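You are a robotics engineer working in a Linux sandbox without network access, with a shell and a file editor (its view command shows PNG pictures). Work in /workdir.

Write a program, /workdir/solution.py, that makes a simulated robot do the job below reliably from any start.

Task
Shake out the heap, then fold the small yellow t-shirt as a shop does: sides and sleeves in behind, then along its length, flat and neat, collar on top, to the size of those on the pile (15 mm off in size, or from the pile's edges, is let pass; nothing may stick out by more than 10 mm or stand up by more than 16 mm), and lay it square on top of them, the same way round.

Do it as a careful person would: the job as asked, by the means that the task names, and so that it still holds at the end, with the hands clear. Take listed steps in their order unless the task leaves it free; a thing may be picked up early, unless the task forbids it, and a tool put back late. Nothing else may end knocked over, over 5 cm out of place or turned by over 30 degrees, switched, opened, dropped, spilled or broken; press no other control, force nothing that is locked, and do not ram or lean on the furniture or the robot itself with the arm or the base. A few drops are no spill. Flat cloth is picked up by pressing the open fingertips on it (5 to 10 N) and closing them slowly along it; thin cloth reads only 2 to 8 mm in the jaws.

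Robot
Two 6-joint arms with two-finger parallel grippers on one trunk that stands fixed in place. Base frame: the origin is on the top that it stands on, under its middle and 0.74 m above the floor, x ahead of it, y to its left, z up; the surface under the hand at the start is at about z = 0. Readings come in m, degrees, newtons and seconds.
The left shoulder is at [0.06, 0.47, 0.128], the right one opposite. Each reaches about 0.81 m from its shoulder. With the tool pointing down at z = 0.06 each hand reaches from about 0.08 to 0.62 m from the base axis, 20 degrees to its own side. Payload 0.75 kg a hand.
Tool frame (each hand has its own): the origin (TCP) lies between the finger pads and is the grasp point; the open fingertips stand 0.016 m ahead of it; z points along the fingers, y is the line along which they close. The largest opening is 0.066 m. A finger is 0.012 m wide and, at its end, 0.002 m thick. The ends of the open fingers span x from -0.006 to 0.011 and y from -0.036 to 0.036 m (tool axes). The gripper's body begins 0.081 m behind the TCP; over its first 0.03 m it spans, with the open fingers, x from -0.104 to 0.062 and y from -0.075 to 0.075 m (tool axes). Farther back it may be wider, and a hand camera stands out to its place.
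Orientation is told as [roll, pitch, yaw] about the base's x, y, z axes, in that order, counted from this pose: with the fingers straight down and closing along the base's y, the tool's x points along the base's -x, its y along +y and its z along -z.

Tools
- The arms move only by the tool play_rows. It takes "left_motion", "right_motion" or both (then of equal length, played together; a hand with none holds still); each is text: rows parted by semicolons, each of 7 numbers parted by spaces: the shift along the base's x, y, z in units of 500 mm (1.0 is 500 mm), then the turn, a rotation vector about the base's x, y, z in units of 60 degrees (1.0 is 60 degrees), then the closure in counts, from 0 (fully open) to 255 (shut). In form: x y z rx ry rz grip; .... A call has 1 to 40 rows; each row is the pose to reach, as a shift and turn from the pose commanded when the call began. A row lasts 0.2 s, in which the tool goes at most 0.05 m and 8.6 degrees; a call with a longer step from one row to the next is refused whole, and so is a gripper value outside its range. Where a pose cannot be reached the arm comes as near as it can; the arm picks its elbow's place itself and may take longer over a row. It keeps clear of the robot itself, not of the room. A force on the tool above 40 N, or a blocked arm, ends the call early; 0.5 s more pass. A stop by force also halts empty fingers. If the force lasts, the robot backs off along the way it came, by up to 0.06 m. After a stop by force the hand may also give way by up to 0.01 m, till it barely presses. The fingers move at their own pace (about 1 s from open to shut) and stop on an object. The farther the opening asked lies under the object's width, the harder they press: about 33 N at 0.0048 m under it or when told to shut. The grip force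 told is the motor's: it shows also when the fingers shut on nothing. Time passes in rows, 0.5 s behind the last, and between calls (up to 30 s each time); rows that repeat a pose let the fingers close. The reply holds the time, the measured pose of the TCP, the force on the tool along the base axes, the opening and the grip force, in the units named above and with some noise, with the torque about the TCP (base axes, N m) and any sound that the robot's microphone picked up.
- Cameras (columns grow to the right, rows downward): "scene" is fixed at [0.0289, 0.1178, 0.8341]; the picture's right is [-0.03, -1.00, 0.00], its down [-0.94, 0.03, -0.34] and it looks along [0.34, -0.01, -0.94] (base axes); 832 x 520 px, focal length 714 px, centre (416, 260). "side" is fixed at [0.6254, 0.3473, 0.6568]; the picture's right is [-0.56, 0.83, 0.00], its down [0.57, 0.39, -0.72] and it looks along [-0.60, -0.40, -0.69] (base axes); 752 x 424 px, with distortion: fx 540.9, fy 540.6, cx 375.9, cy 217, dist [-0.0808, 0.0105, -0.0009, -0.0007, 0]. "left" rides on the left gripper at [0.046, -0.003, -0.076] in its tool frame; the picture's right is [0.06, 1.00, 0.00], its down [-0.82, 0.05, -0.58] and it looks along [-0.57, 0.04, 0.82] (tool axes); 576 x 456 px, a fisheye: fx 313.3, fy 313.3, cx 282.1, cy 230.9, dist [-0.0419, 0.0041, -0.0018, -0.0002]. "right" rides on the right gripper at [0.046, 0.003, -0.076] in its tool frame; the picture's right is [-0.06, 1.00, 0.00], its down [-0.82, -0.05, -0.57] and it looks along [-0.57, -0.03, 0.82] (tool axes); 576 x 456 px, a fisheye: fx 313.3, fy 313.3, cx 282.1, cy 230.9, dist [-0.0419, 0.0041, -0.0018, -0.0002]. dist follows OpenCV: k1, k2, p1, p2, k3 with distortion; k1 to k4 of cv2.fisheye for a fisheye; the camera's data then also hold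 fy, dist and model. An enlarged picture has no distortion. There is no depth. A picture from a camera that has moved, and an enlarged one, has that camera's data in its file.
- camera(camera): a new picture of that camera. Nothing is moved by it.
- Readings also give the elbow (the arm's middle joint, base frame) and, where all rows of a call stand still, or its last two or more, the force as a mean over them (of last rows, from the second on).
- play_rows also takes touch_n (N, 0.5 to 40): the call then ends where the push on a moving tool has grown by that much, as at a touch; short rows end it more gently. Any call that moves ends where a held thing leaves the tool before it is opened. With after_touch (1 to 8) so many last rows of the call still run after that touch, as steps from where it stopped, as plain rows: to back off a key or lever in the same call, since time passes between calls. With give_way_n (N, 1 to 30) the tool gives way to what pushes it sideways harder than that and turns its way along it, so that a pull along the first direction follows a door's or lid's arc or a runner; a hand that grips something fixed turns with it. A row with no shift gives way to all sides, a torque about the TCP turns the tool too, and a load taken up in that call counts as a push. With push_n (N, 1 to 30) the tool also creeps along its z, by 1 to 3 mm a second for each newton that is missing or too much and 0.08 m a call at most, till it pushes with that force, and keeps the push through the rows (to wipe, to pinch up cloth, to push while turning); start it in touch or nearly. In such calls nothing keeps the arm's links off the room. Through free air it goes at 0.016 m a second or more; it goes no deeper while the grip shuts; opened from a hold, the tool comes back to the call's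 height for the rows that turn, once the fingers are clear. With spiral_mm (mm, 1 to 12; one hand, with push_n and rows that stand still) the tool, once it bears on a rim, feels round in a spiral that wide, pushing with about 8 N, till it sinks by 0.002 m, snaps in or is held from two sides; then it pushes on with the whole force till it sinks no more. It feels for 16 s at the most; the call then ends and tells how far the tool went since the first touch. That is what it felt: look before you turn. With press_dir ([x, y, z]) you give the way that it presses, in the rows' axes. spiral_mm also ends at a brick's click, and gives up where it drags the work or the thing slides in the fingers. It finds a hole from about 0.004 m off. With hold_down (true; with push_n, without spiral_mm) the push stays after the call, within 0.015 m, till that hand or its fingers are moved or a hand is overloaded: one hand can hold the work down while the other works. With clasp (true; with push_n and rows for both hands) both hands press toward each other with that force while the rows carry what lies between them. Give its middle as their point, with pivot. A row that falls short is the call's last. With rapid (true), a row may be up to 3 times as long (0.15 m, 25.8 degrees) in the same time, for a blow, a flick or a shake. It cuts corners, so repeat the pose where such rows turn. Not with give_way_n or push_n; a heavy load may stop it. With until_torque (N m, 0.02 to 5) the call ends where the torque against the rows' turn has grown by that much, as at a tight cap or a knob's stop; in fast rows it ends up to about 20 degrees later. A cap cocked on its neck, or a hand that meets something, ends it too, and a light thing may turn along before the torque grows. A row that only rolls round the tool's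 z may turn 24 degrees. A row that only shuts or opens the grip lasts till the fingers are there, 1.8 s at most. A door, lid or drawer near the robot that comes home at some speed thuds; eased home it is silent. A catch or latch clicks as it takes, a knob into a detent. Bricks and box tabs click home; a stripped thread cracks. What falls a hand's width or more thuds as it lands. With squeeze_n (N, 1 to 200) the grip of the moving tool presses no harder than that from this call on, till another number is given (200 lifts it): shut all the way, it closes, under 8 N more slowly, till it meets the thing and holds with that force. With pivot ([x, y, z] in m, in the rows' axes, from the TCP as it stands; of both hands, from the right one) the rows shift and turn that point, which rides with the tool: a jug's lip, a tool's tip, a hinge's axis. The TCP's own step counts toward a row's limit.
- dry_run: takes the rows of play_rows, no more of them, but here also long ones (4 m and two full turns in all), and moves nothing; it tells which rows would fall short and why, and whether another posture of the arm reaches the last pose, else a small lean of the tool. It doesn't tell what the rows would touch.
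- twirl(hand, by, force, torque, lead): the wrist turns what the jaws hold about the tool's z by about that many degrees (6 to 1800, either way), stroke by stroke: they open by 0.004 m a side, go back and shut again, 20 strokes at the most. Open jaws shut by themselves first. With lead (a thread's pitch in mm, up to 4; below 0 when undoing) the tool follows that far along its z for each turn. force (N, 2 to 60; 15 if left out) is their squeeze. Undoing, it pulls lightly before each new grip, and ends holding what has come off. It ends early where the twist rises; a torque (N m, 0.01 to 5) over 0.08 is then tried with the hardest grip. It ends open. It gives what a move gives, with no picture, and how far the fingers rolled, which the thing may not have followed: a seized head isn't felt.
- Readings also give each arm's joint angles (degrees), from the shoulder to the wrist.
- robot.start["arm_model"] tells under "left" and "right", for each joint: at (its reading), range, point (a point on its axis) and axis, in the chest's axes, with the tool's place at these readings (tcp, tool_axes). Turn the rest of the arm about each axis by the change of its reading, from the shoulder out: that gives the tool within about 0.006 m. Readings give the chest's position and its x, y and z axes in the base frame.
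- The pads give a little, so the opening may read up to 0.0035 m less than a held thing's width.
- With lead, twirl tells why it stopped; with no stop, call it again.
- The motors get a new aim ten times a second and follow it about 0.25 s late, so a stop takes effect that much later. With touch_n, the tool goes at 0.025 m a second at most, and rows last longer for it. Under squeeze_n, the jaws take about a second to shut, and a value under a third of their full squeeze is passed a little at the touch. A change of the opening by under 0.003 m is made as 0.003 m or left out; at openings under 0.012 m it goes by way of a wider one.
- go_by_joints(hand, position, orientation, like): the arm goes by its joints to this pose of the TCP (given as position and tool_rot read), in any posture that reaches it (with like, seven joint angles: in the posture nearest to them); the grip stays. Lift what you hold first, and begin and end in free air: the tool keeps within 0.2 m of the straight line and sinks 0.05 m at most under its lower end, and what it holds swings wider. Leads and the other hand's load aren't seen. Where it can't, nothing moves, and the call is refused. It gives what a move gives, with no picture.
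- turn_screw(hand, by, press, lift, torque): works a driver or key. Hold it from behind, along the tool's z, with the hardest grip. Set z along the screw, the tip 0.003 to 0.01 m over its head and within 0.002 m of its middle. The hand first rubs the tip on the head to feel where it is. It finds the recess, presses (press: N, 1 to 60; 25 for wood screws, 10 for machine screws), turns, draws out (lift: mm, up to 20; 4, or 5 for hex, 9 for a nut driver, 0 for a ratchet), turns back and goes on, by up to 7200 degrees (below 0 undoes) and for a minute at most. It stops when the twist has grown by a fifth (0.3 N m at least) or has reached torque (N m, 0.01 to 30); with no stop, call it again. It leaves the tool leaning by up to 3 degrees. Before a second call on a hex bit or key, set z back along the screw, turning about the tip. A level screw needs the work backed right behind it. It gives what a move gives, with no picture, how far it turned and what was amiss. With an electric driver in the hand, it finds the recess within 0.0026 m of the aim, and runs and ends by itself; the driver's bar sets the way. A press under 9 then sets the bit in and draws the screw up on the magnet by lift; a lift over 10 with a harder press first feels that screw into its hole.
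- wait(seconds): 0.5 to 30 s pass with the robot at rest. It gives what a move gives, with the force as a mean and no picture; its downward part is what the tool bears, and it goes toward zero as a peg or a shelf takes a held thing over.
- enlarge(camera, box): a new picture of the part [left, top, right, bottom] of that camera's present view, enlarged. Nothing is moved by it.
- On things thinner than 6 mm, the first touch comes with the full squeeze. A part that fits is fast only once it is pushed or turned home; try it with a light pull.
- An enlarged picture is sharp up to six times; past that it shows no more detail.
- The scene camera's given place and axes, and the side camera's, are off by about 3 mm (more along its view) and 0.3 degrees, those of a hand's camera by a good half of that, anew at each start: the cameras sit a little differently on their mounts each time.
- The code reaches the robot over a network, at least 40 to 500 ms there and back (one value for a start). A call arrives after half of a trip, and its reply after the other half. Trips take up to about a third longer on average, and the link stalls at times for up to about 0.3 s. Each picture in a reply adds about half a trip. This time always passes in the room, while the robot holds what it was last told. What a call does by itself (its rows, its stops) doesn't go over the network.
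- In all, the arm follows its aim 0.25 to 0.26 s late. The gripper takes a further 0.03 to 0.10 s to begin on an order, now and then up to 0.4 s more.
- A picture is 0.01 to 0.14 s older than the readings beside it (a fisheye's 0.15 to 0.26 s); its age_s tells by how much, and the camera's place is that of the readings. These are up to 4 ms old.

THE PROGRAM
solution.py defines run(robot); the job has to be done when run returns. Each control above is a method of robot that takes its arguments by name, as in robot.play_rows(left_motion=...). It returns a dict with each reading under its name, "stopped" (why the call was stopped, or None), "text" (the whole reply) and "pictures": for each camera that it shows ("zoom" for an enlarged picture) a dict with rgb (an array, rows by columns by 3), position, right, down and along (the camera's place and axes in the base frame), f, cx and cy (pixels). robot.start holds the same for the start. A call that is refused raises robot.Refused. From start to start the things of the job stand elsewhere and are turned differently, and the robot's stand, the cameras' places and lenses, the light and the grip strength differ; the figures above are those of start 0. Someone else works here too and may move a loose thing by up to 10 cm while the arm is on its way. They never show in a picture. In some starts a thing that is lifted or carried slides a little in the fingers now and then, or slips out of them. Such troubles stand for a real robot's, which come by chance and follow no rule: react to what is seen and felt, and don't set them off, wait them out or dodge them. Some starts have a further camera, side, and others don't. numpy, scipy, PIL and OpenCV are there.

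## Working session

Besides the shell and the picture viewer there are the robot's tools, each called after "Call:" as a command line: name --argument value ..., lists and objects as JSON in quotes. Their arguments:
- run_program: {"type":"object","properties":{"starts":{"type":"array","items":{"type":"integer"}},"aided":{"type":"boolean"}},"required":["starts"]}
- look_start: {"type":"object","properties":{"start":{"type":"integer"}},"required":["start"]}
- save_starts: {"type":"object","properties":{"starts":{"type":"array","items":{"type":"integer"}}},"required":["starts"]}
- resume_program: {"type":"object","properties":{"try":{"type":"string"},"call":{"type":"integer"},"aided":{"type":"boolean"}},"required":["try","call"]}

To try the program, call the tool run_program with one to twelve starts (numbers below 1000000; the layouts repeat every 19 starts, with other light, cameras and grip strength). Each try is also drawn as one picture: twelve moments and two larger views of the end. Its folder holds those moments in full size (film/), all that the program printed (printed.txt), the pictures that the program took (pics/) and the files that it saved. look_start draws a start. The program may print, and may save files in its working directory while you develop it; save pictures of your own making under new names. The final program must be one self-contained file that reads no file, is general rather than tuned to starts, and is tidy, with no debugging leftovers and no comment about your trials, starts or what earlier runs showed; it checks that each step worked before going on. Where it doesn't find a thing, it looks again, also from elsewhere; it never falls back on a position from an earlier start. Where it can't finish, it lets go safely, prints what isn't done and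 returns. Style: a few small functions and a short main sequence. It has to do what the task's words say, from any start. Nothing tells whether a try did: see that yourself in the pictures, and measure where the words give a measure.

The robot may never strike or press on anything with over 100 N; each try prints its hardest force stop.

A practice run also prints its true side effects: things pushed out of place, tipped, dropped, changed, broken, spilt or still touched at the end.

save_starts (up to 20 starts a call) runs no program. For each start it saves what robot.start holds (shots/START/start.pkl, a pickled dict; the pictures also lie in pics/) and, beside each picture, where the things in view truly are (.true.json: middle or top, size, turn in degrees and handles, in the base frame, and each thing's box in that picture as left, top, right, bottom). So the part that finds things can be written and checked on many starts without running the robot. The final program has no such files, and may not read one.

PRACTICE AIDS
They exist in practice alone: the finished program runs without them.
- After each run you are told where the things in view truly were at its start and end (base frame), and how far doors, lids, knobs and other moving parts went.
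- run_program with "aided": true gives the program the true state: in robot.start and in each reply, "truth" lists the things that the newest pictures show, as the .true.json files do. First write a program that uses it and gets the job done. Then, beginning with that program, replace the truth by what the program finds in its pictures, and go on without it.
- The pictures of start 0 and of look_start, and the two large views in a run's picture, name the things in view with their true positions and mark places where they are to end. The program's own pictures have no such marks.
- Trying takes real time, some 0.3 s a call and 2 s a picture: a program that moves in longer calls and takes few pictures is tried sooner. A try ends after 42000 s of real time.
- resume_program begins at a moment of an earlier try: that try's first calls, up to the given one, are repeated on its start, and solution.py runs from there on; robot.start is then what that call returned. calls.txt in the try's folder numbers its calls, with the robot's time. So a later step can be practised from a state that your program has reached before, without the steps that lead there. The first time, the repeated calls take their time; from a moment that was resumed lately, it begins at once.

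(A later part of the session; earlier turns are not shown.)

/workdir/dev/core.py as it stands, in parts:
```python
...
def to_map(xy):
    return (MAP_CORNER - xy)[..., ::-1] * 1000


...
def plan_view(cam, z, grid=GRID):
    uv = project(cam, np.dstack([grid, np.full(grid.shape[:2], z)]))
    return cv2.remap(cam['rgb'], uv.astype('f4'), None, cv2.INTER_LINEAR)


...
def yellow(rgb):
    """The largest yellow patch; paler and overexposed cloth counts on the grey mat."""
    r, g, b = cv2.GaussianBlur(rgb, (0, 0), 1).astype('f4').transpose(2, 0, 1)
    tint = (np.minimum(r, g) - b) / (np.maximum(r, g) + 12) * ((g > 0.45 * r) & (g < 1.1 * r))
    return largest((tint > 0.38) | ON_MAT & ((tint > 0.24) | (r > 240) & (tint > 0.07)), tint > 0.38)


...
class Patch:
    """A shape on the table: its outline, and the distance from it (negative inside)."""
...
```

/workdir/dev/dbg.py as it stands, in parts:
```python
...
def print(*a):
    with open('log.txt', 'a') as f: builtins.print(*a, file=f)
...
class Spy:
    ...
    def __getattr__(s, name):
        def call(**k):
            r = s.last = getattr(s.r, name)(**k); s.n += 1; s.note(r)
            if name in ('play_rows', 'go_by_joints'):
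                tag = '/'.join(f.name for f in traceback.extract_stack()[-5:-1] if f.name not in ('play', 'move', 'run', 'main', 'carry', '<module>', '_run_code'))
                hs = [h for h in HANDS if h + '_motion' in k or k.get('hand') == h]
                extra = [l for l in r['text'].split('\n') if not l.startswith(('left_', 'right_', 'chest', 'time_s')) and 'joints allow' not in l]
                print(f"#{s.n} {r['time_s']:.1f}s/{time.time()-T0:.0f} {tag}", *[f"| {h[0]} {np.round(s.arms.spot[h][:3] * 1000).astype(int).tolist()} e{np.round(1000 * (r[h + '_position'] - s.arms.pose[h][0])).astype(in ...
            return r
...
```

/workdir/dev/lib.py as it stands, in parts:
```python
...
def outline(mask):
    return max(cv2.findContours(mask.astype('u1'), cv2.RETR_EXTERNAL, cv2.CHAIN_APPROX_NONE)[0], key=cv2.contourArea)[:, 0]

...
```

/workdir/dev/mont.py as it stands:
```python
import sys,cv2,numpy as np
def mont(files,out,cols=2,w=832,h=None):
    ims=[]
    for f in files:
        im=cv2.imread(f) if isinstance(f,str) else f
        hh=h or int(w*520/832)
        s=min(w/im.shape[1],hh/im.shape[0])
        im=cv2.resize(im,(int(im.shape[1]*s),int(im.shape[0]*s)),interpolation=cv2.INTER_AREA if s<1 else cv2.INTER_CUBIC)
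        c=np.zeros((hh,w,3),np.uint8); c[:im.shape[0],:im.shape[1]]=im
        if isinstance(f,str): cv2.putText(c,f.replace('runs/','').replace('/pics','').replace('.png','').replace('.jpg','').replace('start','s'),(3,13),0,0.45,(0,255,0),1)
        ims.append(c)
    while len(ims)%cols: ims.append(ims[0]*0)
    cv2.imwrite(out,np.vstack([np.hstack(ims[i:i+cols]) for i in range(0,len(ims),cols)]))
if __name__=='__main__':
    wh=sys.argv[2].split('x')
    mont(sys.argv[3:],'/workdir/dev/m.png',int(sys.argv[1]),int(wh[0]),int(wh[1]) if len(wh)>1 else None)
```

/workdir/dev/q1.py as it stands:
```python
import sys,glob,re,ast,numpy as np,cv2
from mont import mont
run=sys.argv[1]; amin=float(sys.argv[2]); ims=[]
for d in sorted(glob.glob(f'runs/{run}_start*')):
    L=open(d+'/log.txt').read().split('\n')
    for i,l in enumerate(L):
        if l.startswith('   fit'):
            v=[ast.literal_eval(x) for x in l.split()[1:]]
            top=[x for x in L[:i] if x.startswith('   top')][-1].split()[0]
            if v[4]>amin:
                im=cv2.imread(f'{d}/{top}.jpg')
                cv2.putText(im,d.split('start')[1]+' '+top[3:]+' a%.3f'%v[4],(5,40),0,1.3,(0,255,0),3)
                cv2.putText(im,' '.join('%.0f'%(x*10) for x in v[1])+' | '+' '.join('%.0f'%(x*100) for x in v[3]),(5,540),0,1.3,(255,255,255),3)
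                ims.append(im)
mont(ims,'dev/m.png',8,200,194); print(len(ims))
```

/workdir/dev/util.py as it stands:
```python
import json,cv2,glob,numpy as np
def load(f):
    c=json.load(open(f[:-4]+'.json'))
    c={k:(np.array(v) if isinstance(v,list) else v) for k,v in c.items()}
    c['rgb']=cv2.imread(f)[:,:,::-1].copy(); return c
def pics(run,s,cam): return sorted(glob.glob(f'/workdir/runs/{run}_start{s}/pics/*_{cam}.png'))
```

View /workdir/dev/m.png

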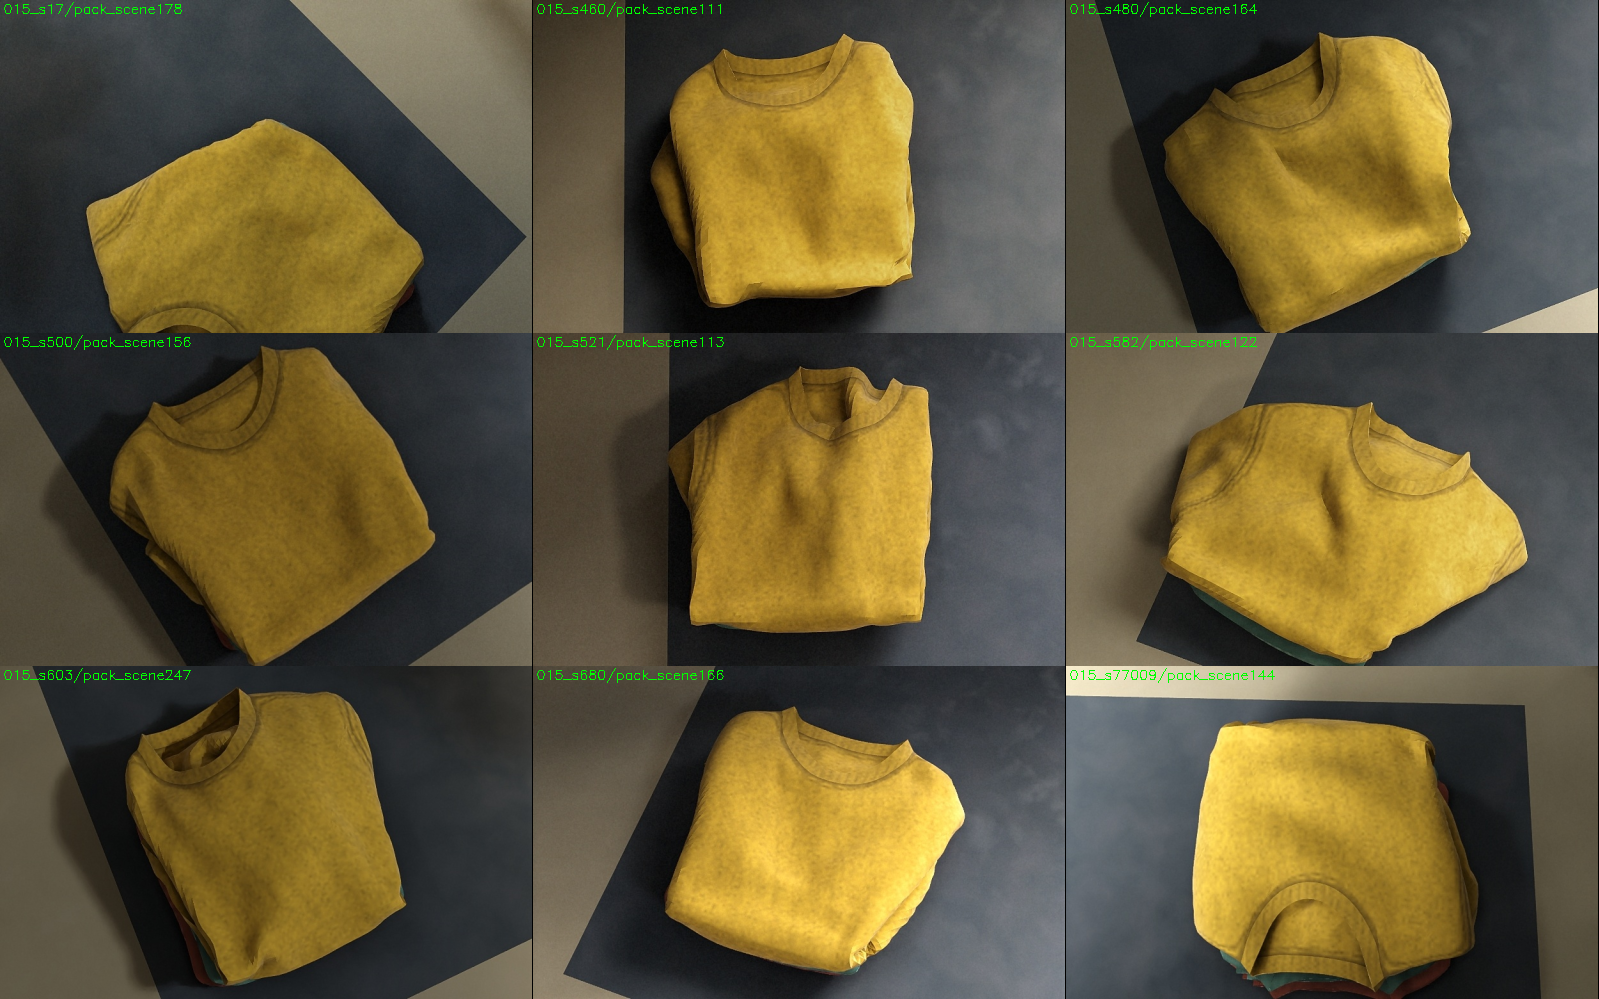

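```bash
cd /workdir; sed -i "s/not l.startswith(('left_', 'right_', 'chest', 'time_s'))/not l.startswith(('left_', 'right_', 'chest', 'time_s', 'stops so far', 'hardest press'))/" dev/dbg.py
cat > dev/q5.py <<'EOF'
import sys,glob,re,numpy as np,cv2
from mont import mont
run=sys.argv[1]; rows=[[],[],[]]
num=lambda d:int(d.split('start')[1].split('_')[0])
for d in sorted(glob.glob(f'runs/{run}_start*'),key=num):
    L=open(d+'/log.txt').read().split('\n')
    for i,l in enumerate(L):
        if l.startswith('   strip'):
            tops=[x.split()[0] for x in L[:i] if x.startswith('   top')][-3:]
            for r,t in zip(rows,tops):
                im=cv2.imread(f'{d}/{t}.jpg')[110:600,100:600] if r is rows[0] else cv2.imread(f'{d}/{t}.jpg')[110:600,270:520]
                im=im.copy(); cv2.putText(im,str(num(d)),(5,25),0,1,(0,255,0),2); r.append(im)
cols=[np.vstack([a,np.hstack([b,c])]) for a,b,c in zip(*rows)]
mont(cols,'dev/m.png',6,266,521)
EOF
python3 dev/q5.py 015; for d in runs/015_start{17,460,480,500,521,562,582,603,664,680,77009}; do echo "== $d"; grep -E -B2 '^   (strip|packet)' $d/log.txt | grep -oE '(top 0\.[0-9]+|strip.*|packet.*)' | tr '\n' ' '; echo; grep -m1 profile $d/log.txt; grep -E 'finish/fold_onto/pinch' $d/log.txt | grep -oE 'w[0-9.]+' | tr '\n' ' '; echo; done
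```

```text
== runs/015_start17
top 0.024 strip [0.319,-0.004,-1.975] [0.39,0.174] top 0.082 packet [0.348,0.178,14.3] [0.196,0.241] [-0.1,-0.133] [0.105,0.104] 
   profile [[0.085,-0.079],[0.08,-0.083],[0.077,-0.085],[0.083,-0.087],[0.087,-0.084]] neck [0.178,-0.002] own [[-0.199,0.047],[-0.191,-0.035],[0.092,0.05],[0.094,-0.021]]
w7.8 w3.5 
== runs/015_start460
top 0.029 strip [0.312,-0.016,0.0] [0.386,0.184] top 0.079 packet [0.333,0.193,3.865] [0.208,0.212] [-0.104,-0.094] [0.105,0.117] 
   profile [[0.091,-0.068],[0.084,-0.071],[0.084,-0.074],[0.087,-0.078],[0.091,-0.092]] neck [0.181,0.011] own [[-0.19,0.044],[-0.173,-0.08],[0.105,0.047],[0.102,-0.012]]
w5.9 w4.3 
== runs/015_start480
top 0.029 strip [0.318,-0.009,-0.455] [0.387,0.208] top 0.082 packet [0.334,0.186,9.66] [0.21,0.225] [-0.105,-0.107] [0.107,0.12] 
   profile [[0.101,-0.104],[0.09,-0.09],[0.097,-0.077],[0.099,-0.086],[0.099,-0.098]] neck [0.182,0.012] own [[-0.191,0.049],[-0.184,-0.091],[0.117,-0.005],[0.121,-0.009]]
w4.1 w6.1 
== runs/015_start500
top 0.027 strip [0.319,-0.012,7.407] [0.392,0.176] top 0.08 packet [0.345,0.194,3.27] [0.224,0.206] [-0.107,-0.107] [0.115,0.103] 
   profile [[0.088,-0.087],[0.082,-0.087],[0.078,-0.087],[0.071,-0.085],[0.072,-0.082]] neck [0.188,0.005] own [[-0.178,0.012],[-0.187,-0.039],[0.11,0.045],[0.125,-0.018]]
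w5.9 w4.9 
== runs/015_start521
top 0.033 strip [0.316,0.021,7.624] [0.389,0.187] top 0.082 packet [0.342,0.218,0.0] [0.22,0.212] [-0.107,-0.108] [0.113,0.105] 
   profile [[0.085,-0.093],[0.09,-0.092],[0.085,-0.093],[0.084,-0.089],[0.079,-0.081]] neck [0.193,-0.025] own [[-0.183,0.039],[-0.178,-0.025],[0.097,-0.046],[0.126,0.007]]
w3.7 w6.1 
== runs/015_start562
top 0.033 strip [0.331,0.002,-5.814] [0.39,0.215] 
   profile [[0.107,-0.102],[0.102,-0.082],[0.101,-0.068],[0.103,-0.059],[0.104,-0.043]] neck [0.19,-0.0] own [[-0.189,0.069],[-0.161,0.032],[0.125,-0.01],[0.096,0.016]]

== runs/015_start582
top 0.025 strip [0.314,0.022,-0.716] [0.394,0.209] top 0.075 packet [0.318,0.209,-9.782] [0.203,0.278] [-0.117,-0.158] [0.089,0.123] 
   profile [[0.096,-0.103],[0.096,-0.102],[0.088,-0.102],[0.095,-0.098],[0.102,-0.096]] neck [0.178,-0.032] own [[-0.202,0.1],[-0.186,-0.037],[0.099,0.033],[0.112,0.012]]
w3.5 w3.2 
== runs/015_start603
top 0.039 strip [0.322,-0.003,6.452] [0.387,0.159] top 0.09 packet [0.339,0.188,0.0] [0.232,0.197] [-0.108,-0.106] [0.124,0.091] 
   profile [[0.079,-0.073],[0.075,-0.078],[0.073,-0.079],[0.075,-0.071],[0.079,-0.058]] neck [0.186,0.019] own [[-0.177,0.008],[-0.16,0.017],[0.115,0.023],[0.105,0.021]]
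w3.6 w3.2 
== runs/015_start664
top 0.028 strip [0.282,-0.007,2.776] [0.401,0.225] 
   profile [[0.109,-0.112],[0.107,-0.092],[0.107,-0.079],[0.108,-0.082],[0.112,-0.078]] neck [0.189,0.052] own [[-0.195,0.07],[-0.154,-0.039],[0.171,-0.096],[0.088,0.046]]

== runs/015_start680
top 0.028 strip [0.318,-0.001,-2.726] [0.385,0.166] top 0.079 packet [0.336,0.18,1.157] [0.214,0.212] [-0.108,-0.118] [0.106,0.094] 
   profile [[0.083,-0.083],[0.076,-0.079],[0.072,-0.08],[0.076,-0.081],[0.078,-0.074]] neck [0.182,-0.003] own [[-0.19,0.04],[-0.186,-0.025],[0.112,0.048],[0.101,-0.036]]
w6.2 w5.0 
== runs/015_start77009
top 0.031 strip [0.312,-0.03,-7.199] [0.392,0.174] top 0.085 packet [0.32,0.168,-1.548] [0.208,0.219] [-0.112,-0.107] [0.097,0.111] 
   profile [[0.085,-0.074],[0.082,-0.08],[0.082,-0.087],[0.085,-0.073],[0.081,-0.06]] neck [0.182,0.008] own [[-0.193,0.035],[-0.18,0.01],[0.066,0.052],[0.087,-0.006]]
w3.3 w4.0 
```

View /workdir/dev/m.png

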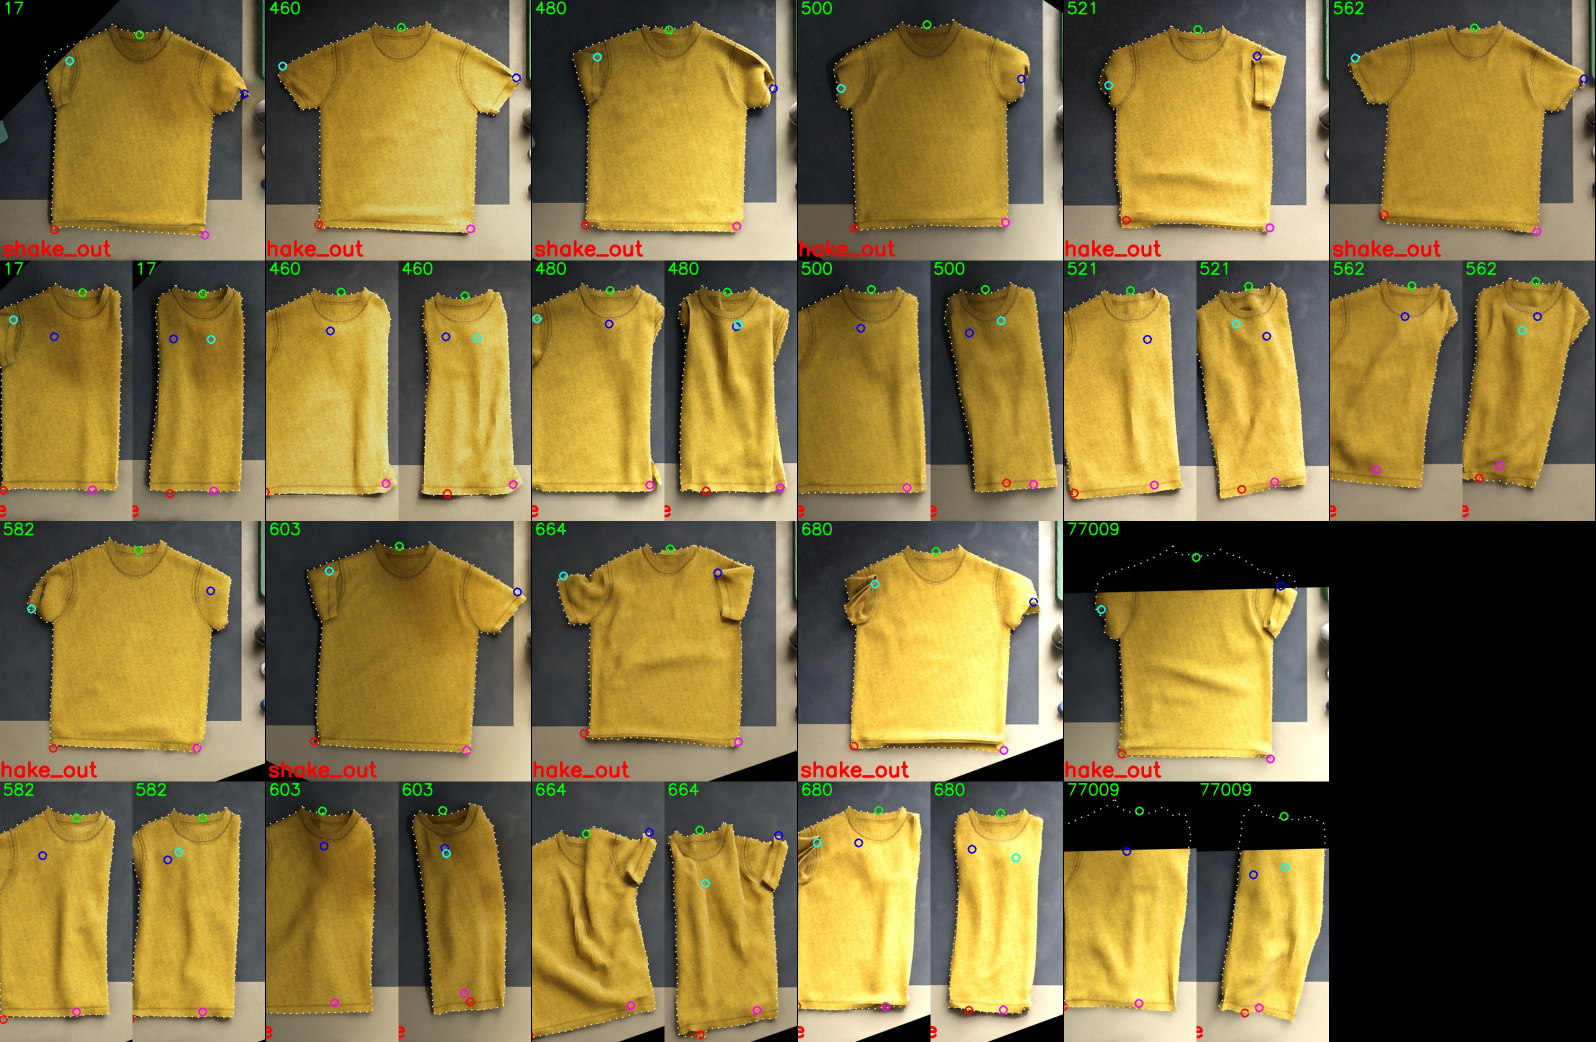

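```bash
cd /workdir; ls runs/015_start582/pics | tr '\n' ' '; cat > dev/q6.py <<'EOF'
import glob,json,numpy as np,sys,cv2
sys.path.insert(0,'/workdir'); import solution as S
from util import load
from mont import mont
ims=[]
for st in sys.argv[1:]:
    fs=sorted(glob.glob(f'runs/015_start{st}/pics/*.png'))
    hands=[f for f in fs if ('left' in f or 'right' in f) and '/000' not in f]
    pairs=[(a,b) for a,b in zip(hands,hands[1:]) if 'left' in a and 'right' in b][-3:]
    for p in pairs:
        sc=[f for f in fs if 'scene' in f and f<p[0]][-1]
        P=S.Patch(S.yellow(S.plan_view(load(sc),0.004)))
        for f in p:
            c=load(f); im=S.plan_view(c,0.004)[:,:,::-1].copy()
            for q in P.outline[::6]: cv2.circle(im,tuple(int(v) for v in S.to_map(q)),2,(255,255,255),-1)
            ims.append(im[130:650,360:880])
mont(ims,'dev/m.png',6,266,266)
EOF
python3 dev/q6.py 582 562 480 603
```

```text
000_left.json 000_left.png 000_right.json 000_right.png 000_scene.json 000_scene.png 000_side.json 000_side.png 003_side.json 003_side.png 004_scene.json 004_scene.png 013_side.json 013_side.png 014_scene.json 014_scene.png 029_side.json 029_side.png 030_scene.json 030_scene.png 046_side.json 046_side.png 047_scene.json 047_scene.png 050_left.json 050_left.png 051_right.json 051_right.png 060_side.json 060_side.png 061_scene.json 061_scene.png 063_left.json 063_left.png 064_right.json 064_right.png 068_side.json 068_side.png 069_zoom.json 069_zoom.png 078_side.json 078_side.png 079_scene.json 079_scene.png 080_zoom.json 080_zoom.png 082_right.json 082_right.png 083_left.json 083_left.png 087_zoom.json 087_zoom.png 096_side.json 096_side.png 097_scene.json 097_scene.png 099_left.json 099_left.png 100_right.json 100_right.png 104_zoom.json 104_zoom.png 112_side.json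 112_side.png 113_scene.json 113_scene.png 115_side.json 115_side.png 116_scene.json 116_scene.png 123_side.json 123_side.png 124_scene.json 124_scene.png 125_side.json 125_side.png 126_scene.json 126_scene.png 128_left.json 128_left.png 129_right.json 129_right.png 133_zoom.json 133_zoom.png 135_zoom.json 135_zoom.png 137_zoom.json 137_zoom.png 146_side.json 146_side.png 147_scene.json 147_scene.png 148_zoom.json 148_zoom.png 149_zoom.json 149_zoom.png 154_side.json 154_side.png 155_scene.json 155_scene.png 157_left.json 157_left.png 159_left.json 159_left.png 
```

View /workdir/dev/m.png

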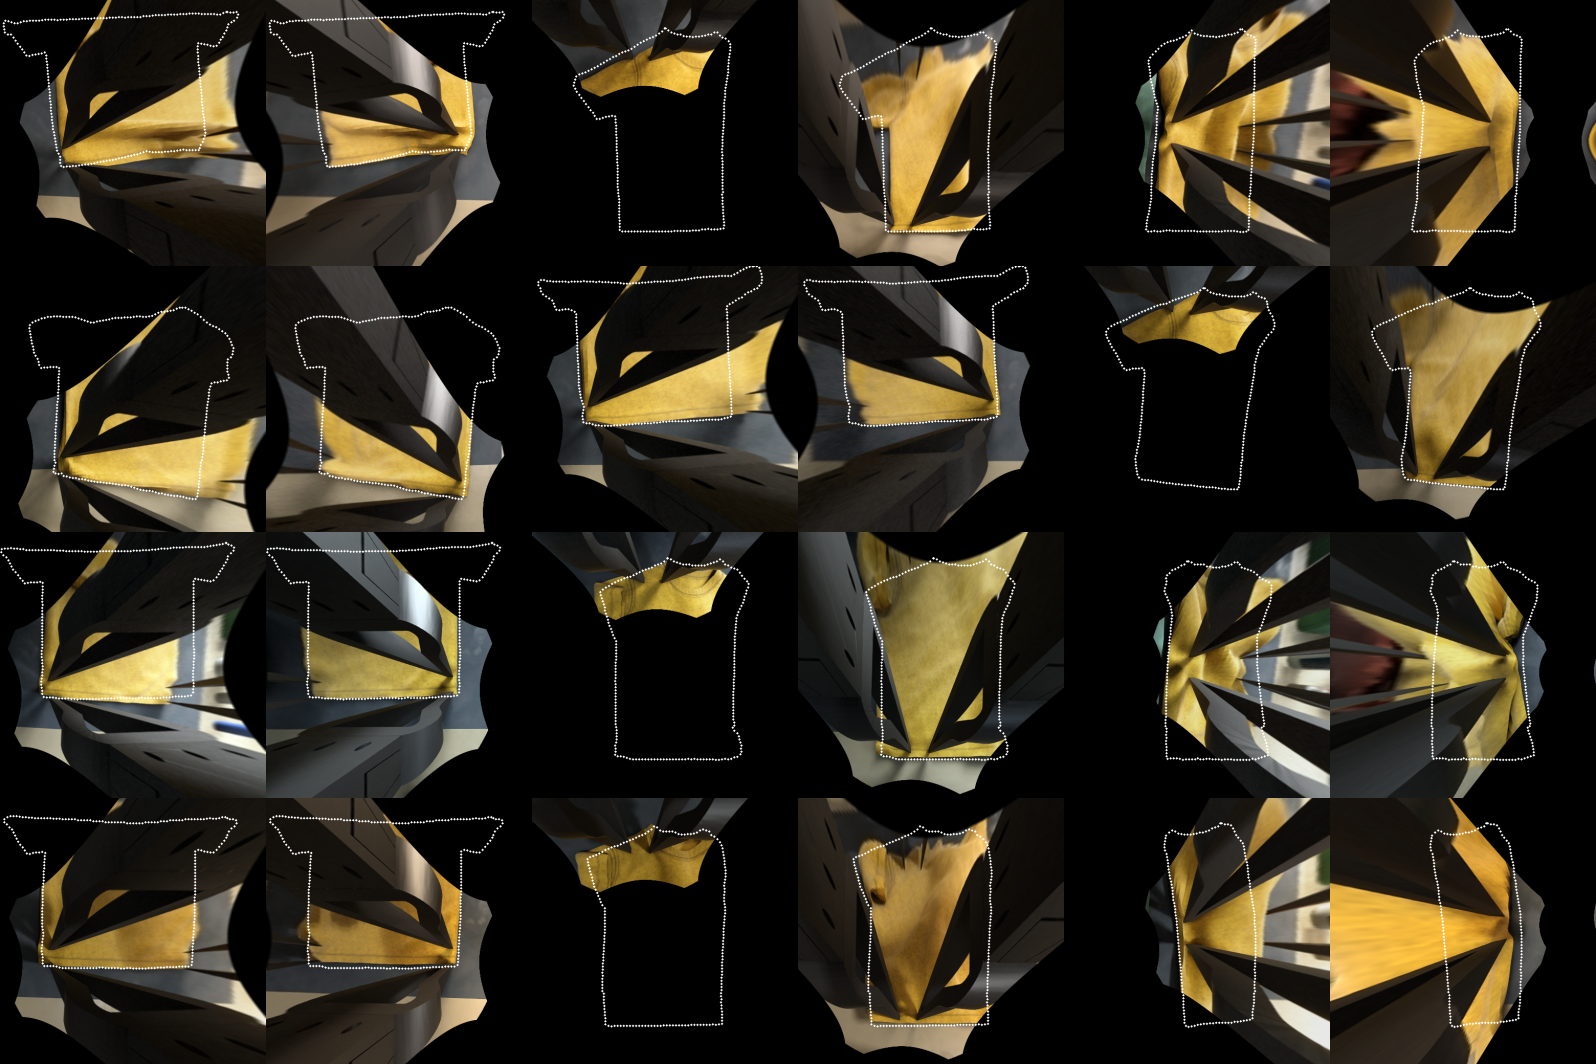

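```bash
cd /workdir; f=""; for s in 582 480 680 17; do f="$f $(ls runs/015_start$s/snap*.jpg | tail -5) $(ls runs/015_start$s/pack_side*)"; done; python3 dev/mont.py 6 300x170 $f; grep -E 'fold_side |fold_side/pinch|edge' runs/015_start582/log.txt | cut -c1-170;  grep -E 'fold_side |fold_side/pinch|edge' runs/015_start664/log.txt | cut -c1-170 | head -5
```

```text
#63 133.8s/1374 fold_side/pinch | l [150,-28,3] e[0,1,-1] F[1,-2,8] w33.9 | r [482,-43,3] e[0,1,-1] F[6,7,11] w34.2
   touch fold_side 65
#66 137.6s/1431 fold_sides/fold_side/pinch | l [150,-28,3] e[0,-1,-2] F[1,-4,9] w3.8 | r [482,-43,3] e[2,0,-1] F[-2,-2,10] w2.9
#67 140.2s/1470 fold_side | l [139,69,176] e[2,-2,-13] F[2,-8,1] w3.8 | r [479,69,176] e[-1,-1,-29] F[-1,0,-3] w2.9
#69 143.7s/1509 fold_side | l [139,-66,8] e[1,4,-5] F[-2,12,3] w3.8 | r [479,-66,8] e[-4,10,-4] F[8,10,8] w2.9
#71 146.7s/1547 fold_side | l [139,-101,16] e[3,4,-14] F[1,-14,4] w22.3 | r [479,-101,16] e[-9,14,-12] F[10,10,4] w20.9
   edge [0.515,-0.009,-2.273]
#77 157.8s/1570 fold_side/pinch | l [464,75,3] e[-1,0,-1] F[1,-1,5] w33.6 | r [138,87,3] e[-1,-1,-1] F[0,4,10] w34.2
   touch fold_side 79
#80 160.5s/1609 fold_sides/fold_side/pinch | l [464,75,3] e[-2,-3,-2] F[1,-1,8] w3.2 | r [138,87,3] e[-1,-1,-1] F[1,9,11] w4.1
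#81 163.3s/1647 fold_side | l [462,-76,176] e[-3,-2,-28] F[2,-2,-2] w3.2 | r [128,-62,176] e[1,2,-11] F[2,9,0] w4.1
#83 166.8s/1689 fold_side | l [468,59,8] e[-6,-7,-6] F[7,-9,7] w3.2 | r [133,73,8] e[1,-5,-5] F[0,-10,3] w4.1
#85 169.4s/1722 fold_side | l [469,94,16] e[-5,-4,-12] F[8,-8,4] w21.5 | r [134,108,16] e[1,-7,-14] F[2,8,3] w22.3
#54 117.0s/1384 fold_side/pinch | l [160,-34,3] e[-1,0,1] F[1,-2,7] w33.6 | r [479,-56,3] e[-2,0,2] F[-9,-7,9] w34.4
   touch fold_side 56
#57 123.7s/1477 fold_sides/fold_side/pinch | l [160,-34,3] e[-1,0,0] F[0,0,8] w5.8 | r [479,-56,3] e[1,-1,1] F[-2,-2,8] w1.7
#58 126.3s/1504 fold_side | l [150,69,176] e[1,-2,-11] F[1,-10,2] w2.2 | r [478,69,176] e[0,-1,-27] F[-1,-2,-3] w1.6
#60 129.9s/1541 fold_side | l [150,-66,8] e[0,5,-3] F[-2,12,4] w2.2 | r [478,-66,8] e[-5,7,-6] F[8,8,7] w1.4
```

View /workdir/dev/m.png

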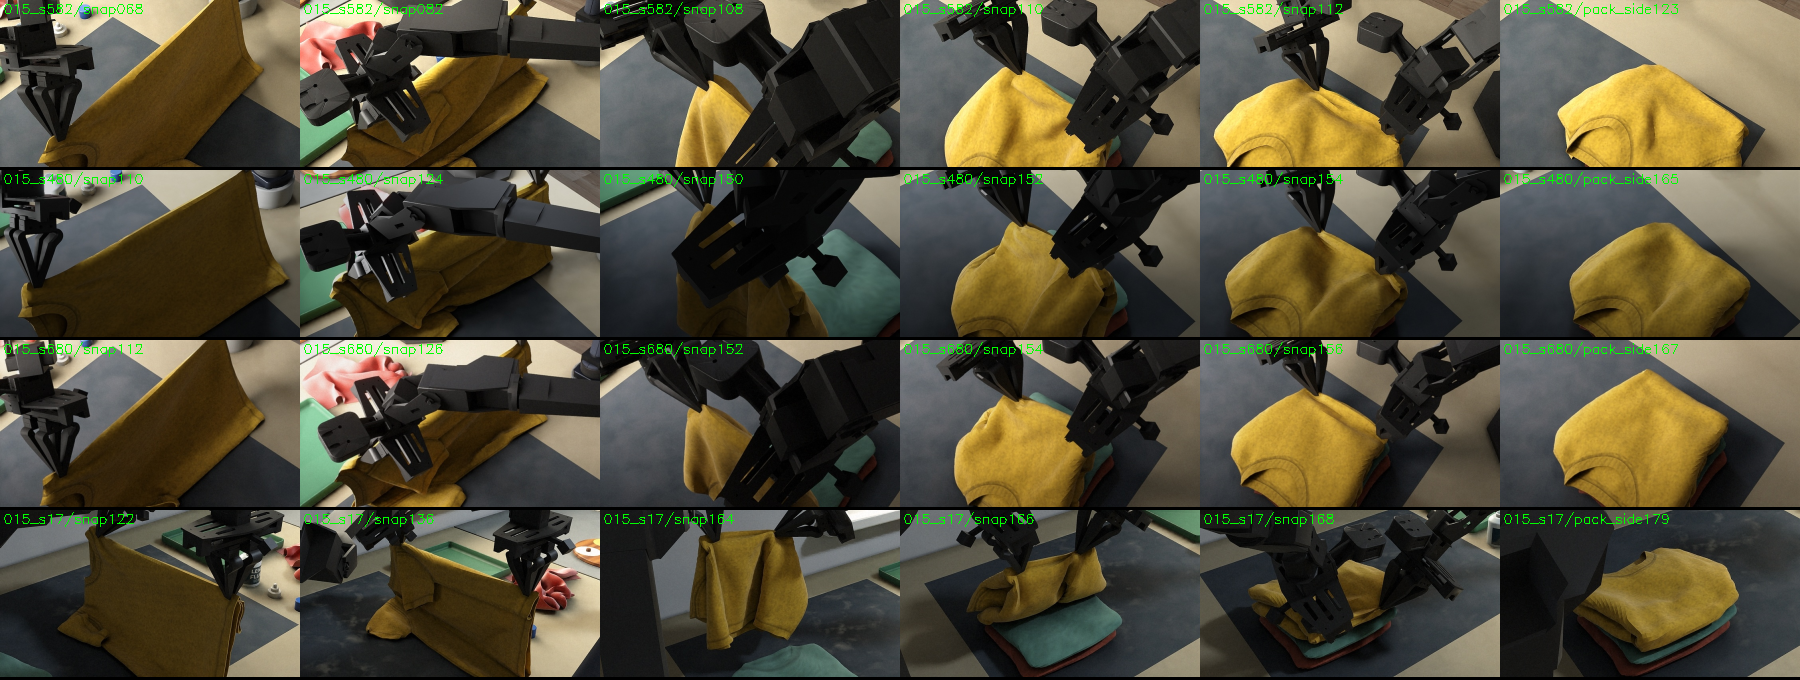

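```bash
cd /workdir
sed -i "s/mont(ims,'dev\/m.png',8,200,194)/mont(ims,'dev\/m.png',11,160,155)/" dev/q1.py; python3 dev/q1.py 015 0.042; for s in 17 460 480 500 521 603 680 77009; do grep -E 'truepile' runs/015_start$s/log.txt | sed -n '2,4p' | cut -c1-60 | tr '\n' ' '; grep profile runs/015_start$s/log.txt | tail -1 | cut -c11-; done
```

```text
72
   truepile [0.347,0.374,23.0] under [0.006,0.009]    truepile [0.346,0.203,0.0] under [0.007,0.006]    truepile [0.346,0.203,0.0] under [0.007,0.006] BOX [[-0.0  [[0.063,-0.133],[0.097,-0.115],[0.083,-0.088]] neck [0.089,0.009] own [[0.059,0.093],[0.049,-0.039],[0.091,-0.08],[0.036,0.002]]
   truepile [0.337,0.183,3.0] under [0.006,0.006]    truepile [0.337,0.183,3.0] under [0.006,0.006] BOX [[-0.0    truepile [0.392,0.43,33.0] under [-0.001,-0.002] BOX [[-0  [[0.099,-0.091],[0.117,-0.086],[0.09,-0.082]] neck [0.096,0.003] own [[0.05,0.105],[0.047,-0.07],[0.037,0.017],[0.059,-0.012]]
   truepile [0.334,0.187,4.0] under [0.006,0.007]    truepile [0.334,0.187,4.0] under [0.006,0.007] BOX [[-0.1    truepile [0.308,0.386,35.0] under [0.001,0.001] BOX [[-0.  [[0.118,-0.101],[0.11,-0.101],[0.101,-0.078]] neck [0.097,0.015] own [[0.041,0.065],[0.056,-0.057],[0.054,-0.034],[0.051,0.016]]
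   truepile [0.3,0.453,-13.0] under [0.004,0.005]    truepile [0.344,0.204,0.0] under [0.006,0.006]    truepile [0.344,0.204,0.0] under [0.006,0.006] BOX [[-0.1  [[0.103,-0.1],[0.096,-0.107],[0.081,-0.099]] neck [0.108,-0.008] own [[0.049,0.045],[0.059,-0.064],[0.068,-0.031],[0.073,0.011]]
   truepile [0.343,0.219,1.0] under [0.007,0.006]    truepile [0.343,0.219,1.0] under [0.007,0.006] BOX [[-0.0    truepile [0.412,0.501,5.0] under [0.005,-0.004] BOX [[-0.  [[0.092,-0.107],[0.091,-0.105],[0.086,-0.095]] neck [0.117,-0.05] own [[0.043,0.037],[0.062,-0.066],[0.046,-0.005],[0.053,0.045]]
   truepile [0.333,0.206,1.0] under [0.006,0.006]    truepile [0.333,0.206,1.0] under [0.006,0.006] BOX [[-0.0    truepile [0.344,0.46,-7.0] under [0.005,0.003] BOX [[-0.0  [[0.09,-0.106],[0.09,-0.095],[0.077,-0.082]] neck [0.126,0.025] own [[0.048,0.043],[0.049,-0.047],[0.066,-0.026],[0.053,0.006]]
   truepile [0.337,0.189,1.0] under [0.006,0.006]    truepile [0.337,0.189,1.0] under [0.006,0.006] BOX [[-0.0    truepile [0.38,0.484,-7.0] under [0.005,-0.005] BOX [[-0.  [[0.094,-0.117],[0.089,-0.11],[0.081,-0.095]] neck [0.099,-0.006] own [[0.06,0.054],[0.064,-0.097],[0.068,-0.012],[0.04,-0.027]]
   truepile [0.33,0.168,0.0] under [0.006,0.006]    truepile [0.33,0.168,0.0] under [0.006,0.006] BOX [[-0.09    truepile [0.36,0.462,-1.0] under [0.005,-0.003] BOX [[-0.  [[0.106,-0.101],[0.104,-0.107],[0.081,-0.102]] neck [0.085,-0.01] own [[0.064,0.1],[0.034,-0.042],[-0.027,-0.029],[0.05,0.011]]
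```

View /workdir/dev/m.png

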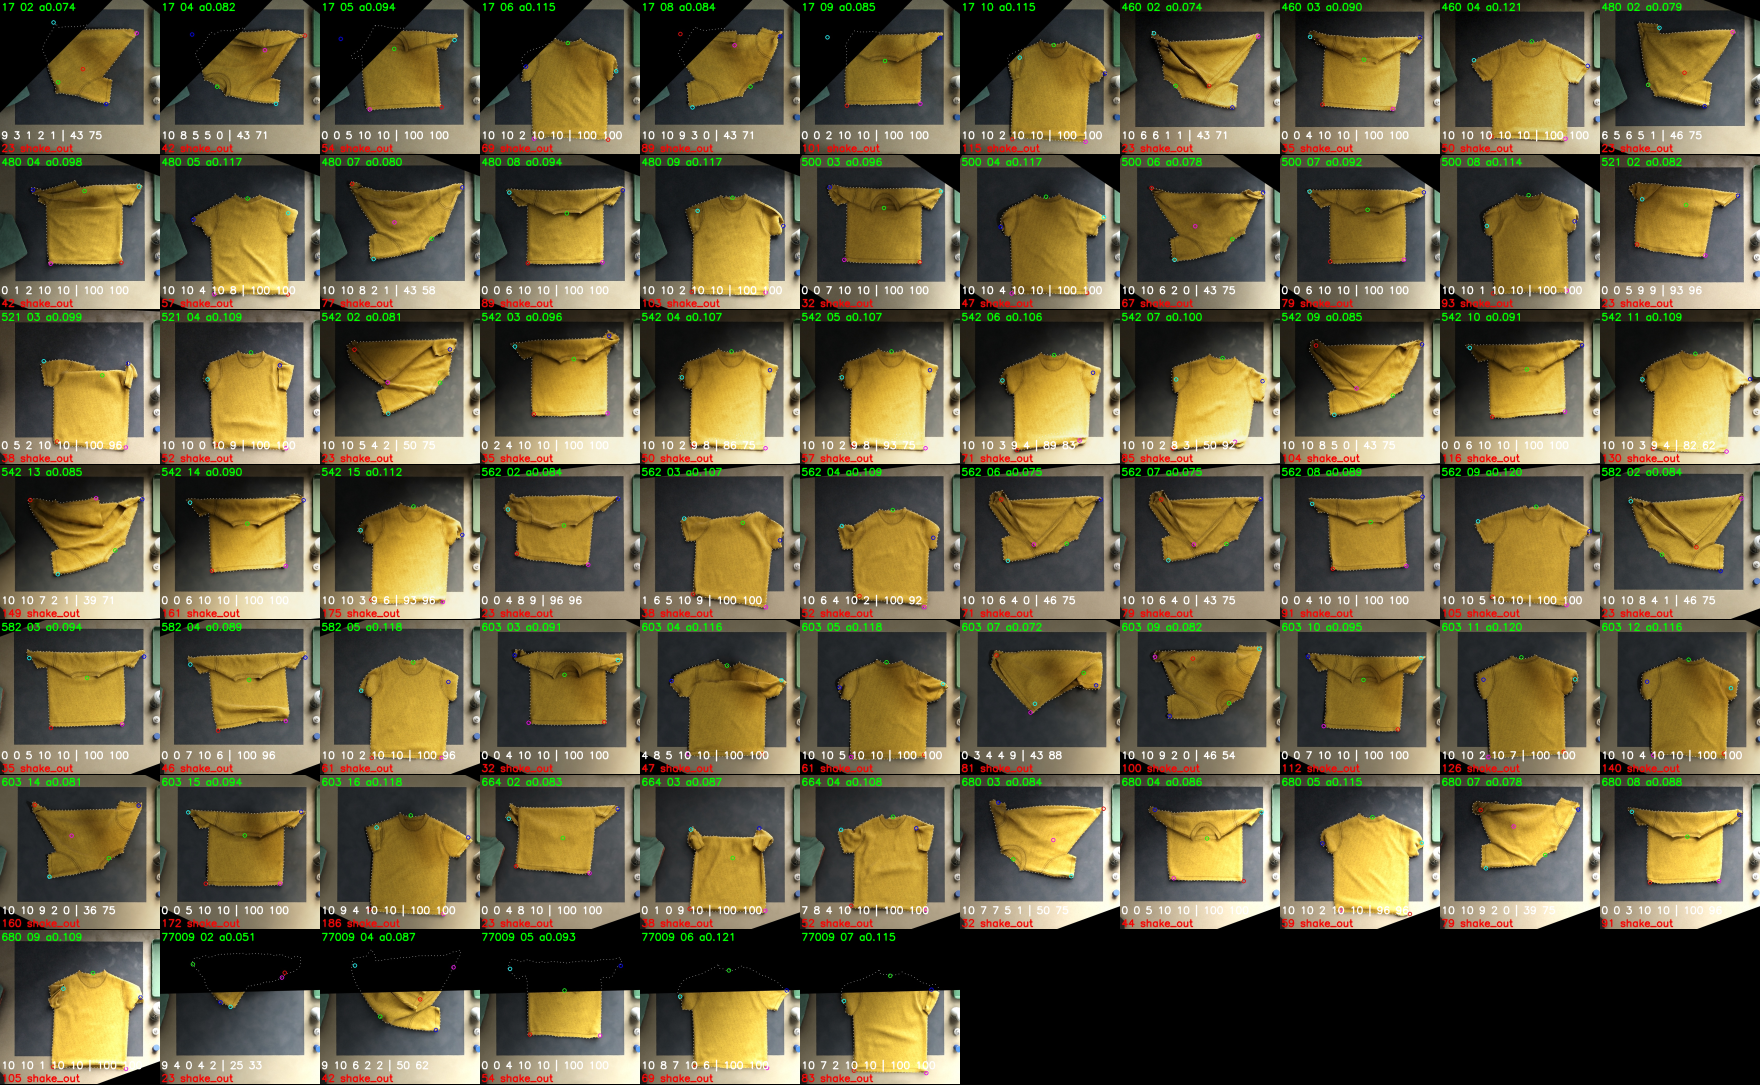

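```bash
cd /workdir; cat > dev/q7.py <<'EOF'
import glob,numpy as np,sys,cv2
sys.path.insert(0,'/workdir'); import solution as S
from util import load,pics
from mont import mont
ims=[]
for f in [pics('015',542,'scene')[-1], pics('015',680,'scene')[10], pics('015',460,'scene')[5]]:
    c=load(f); im=S.plan_view(c,0.004)
    r,g,b=cv2.GaussianBlur(im,(0,0),1).astype('f4').transpose(2,0,1)
    tint=(np.minimum(r,g)-b)/(np.maximum(r,g)+12)
    for p in [(.16,-.05),(.16,.05),(.16,.15),(.1,-.05),(.1,.05),(.1,.15),(.15,-.14),(.15,.25)]:
        u,v=S.to_map(np.array(p)).astype(int); print(p,im[v,u],round(float(tint[v,u]),2),end='; ')
    print()
    ims+=[im[330:640,380:860,::-1].copy(), cv2.applyColorMap(np.clip(tint*400,0,255).astype('u1'),cv2.COLORMAP_JET)[330:640,380:860], np.dstack([S.yellow(im)*np.uint8(255)]*3)[330:640,380:860]]
mont(ims,'dev/m.png',3,400,258)
EOF
python3 dev/q7.py
```

```text
(0.16, -0.05) [244 244 204] 0.16; (0.16, 0.05) [244 230 136] 0.36; (0.16, 0.15) [231 191  69] 0.5; (0.1, -0.05) [244 236 205] 0.12; (0.1, 0.05) [235 222 181] 0.17; (0.1, 0.15) [214 194 151] 0.19; (0.15, -0.14) [244 239 213] 0.1; (0.15, 0.25) [170 151 112] 0.21; 
(0.16, -0.05) [255 255 186] 0.27; (0.16, 0.05) [252 247 143] 0.39; (0.16, 0.15) [253 222  93] 0.49; (0.1, -0.05) [253 241 208] 0.12; (0.1, 0.05) [230 213 183] 0.13; (0.1, 0.15) [210 192 163] 0.13; (0.15, -0.14) [255 255 228] 0.1; (0.15, 0.25) [180 167 139] 0.15; 
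(0.16, -0.05) [224 211 123] 0.38; (0.16, 0.05) [211 188  90] 0.44; (0.16, 0.15) [176 139  39] 0.52; (0.1, -0.05) [198 186 153] 0.15; (0.1, 0.05) [187 170 139] 0.16; (0.1, 0.15) [164 147 120] 0.16; (0.15, -0.14) [219 207 176] 0.14; (0.15, 0.25) [136 122  95] 0.18; 
```

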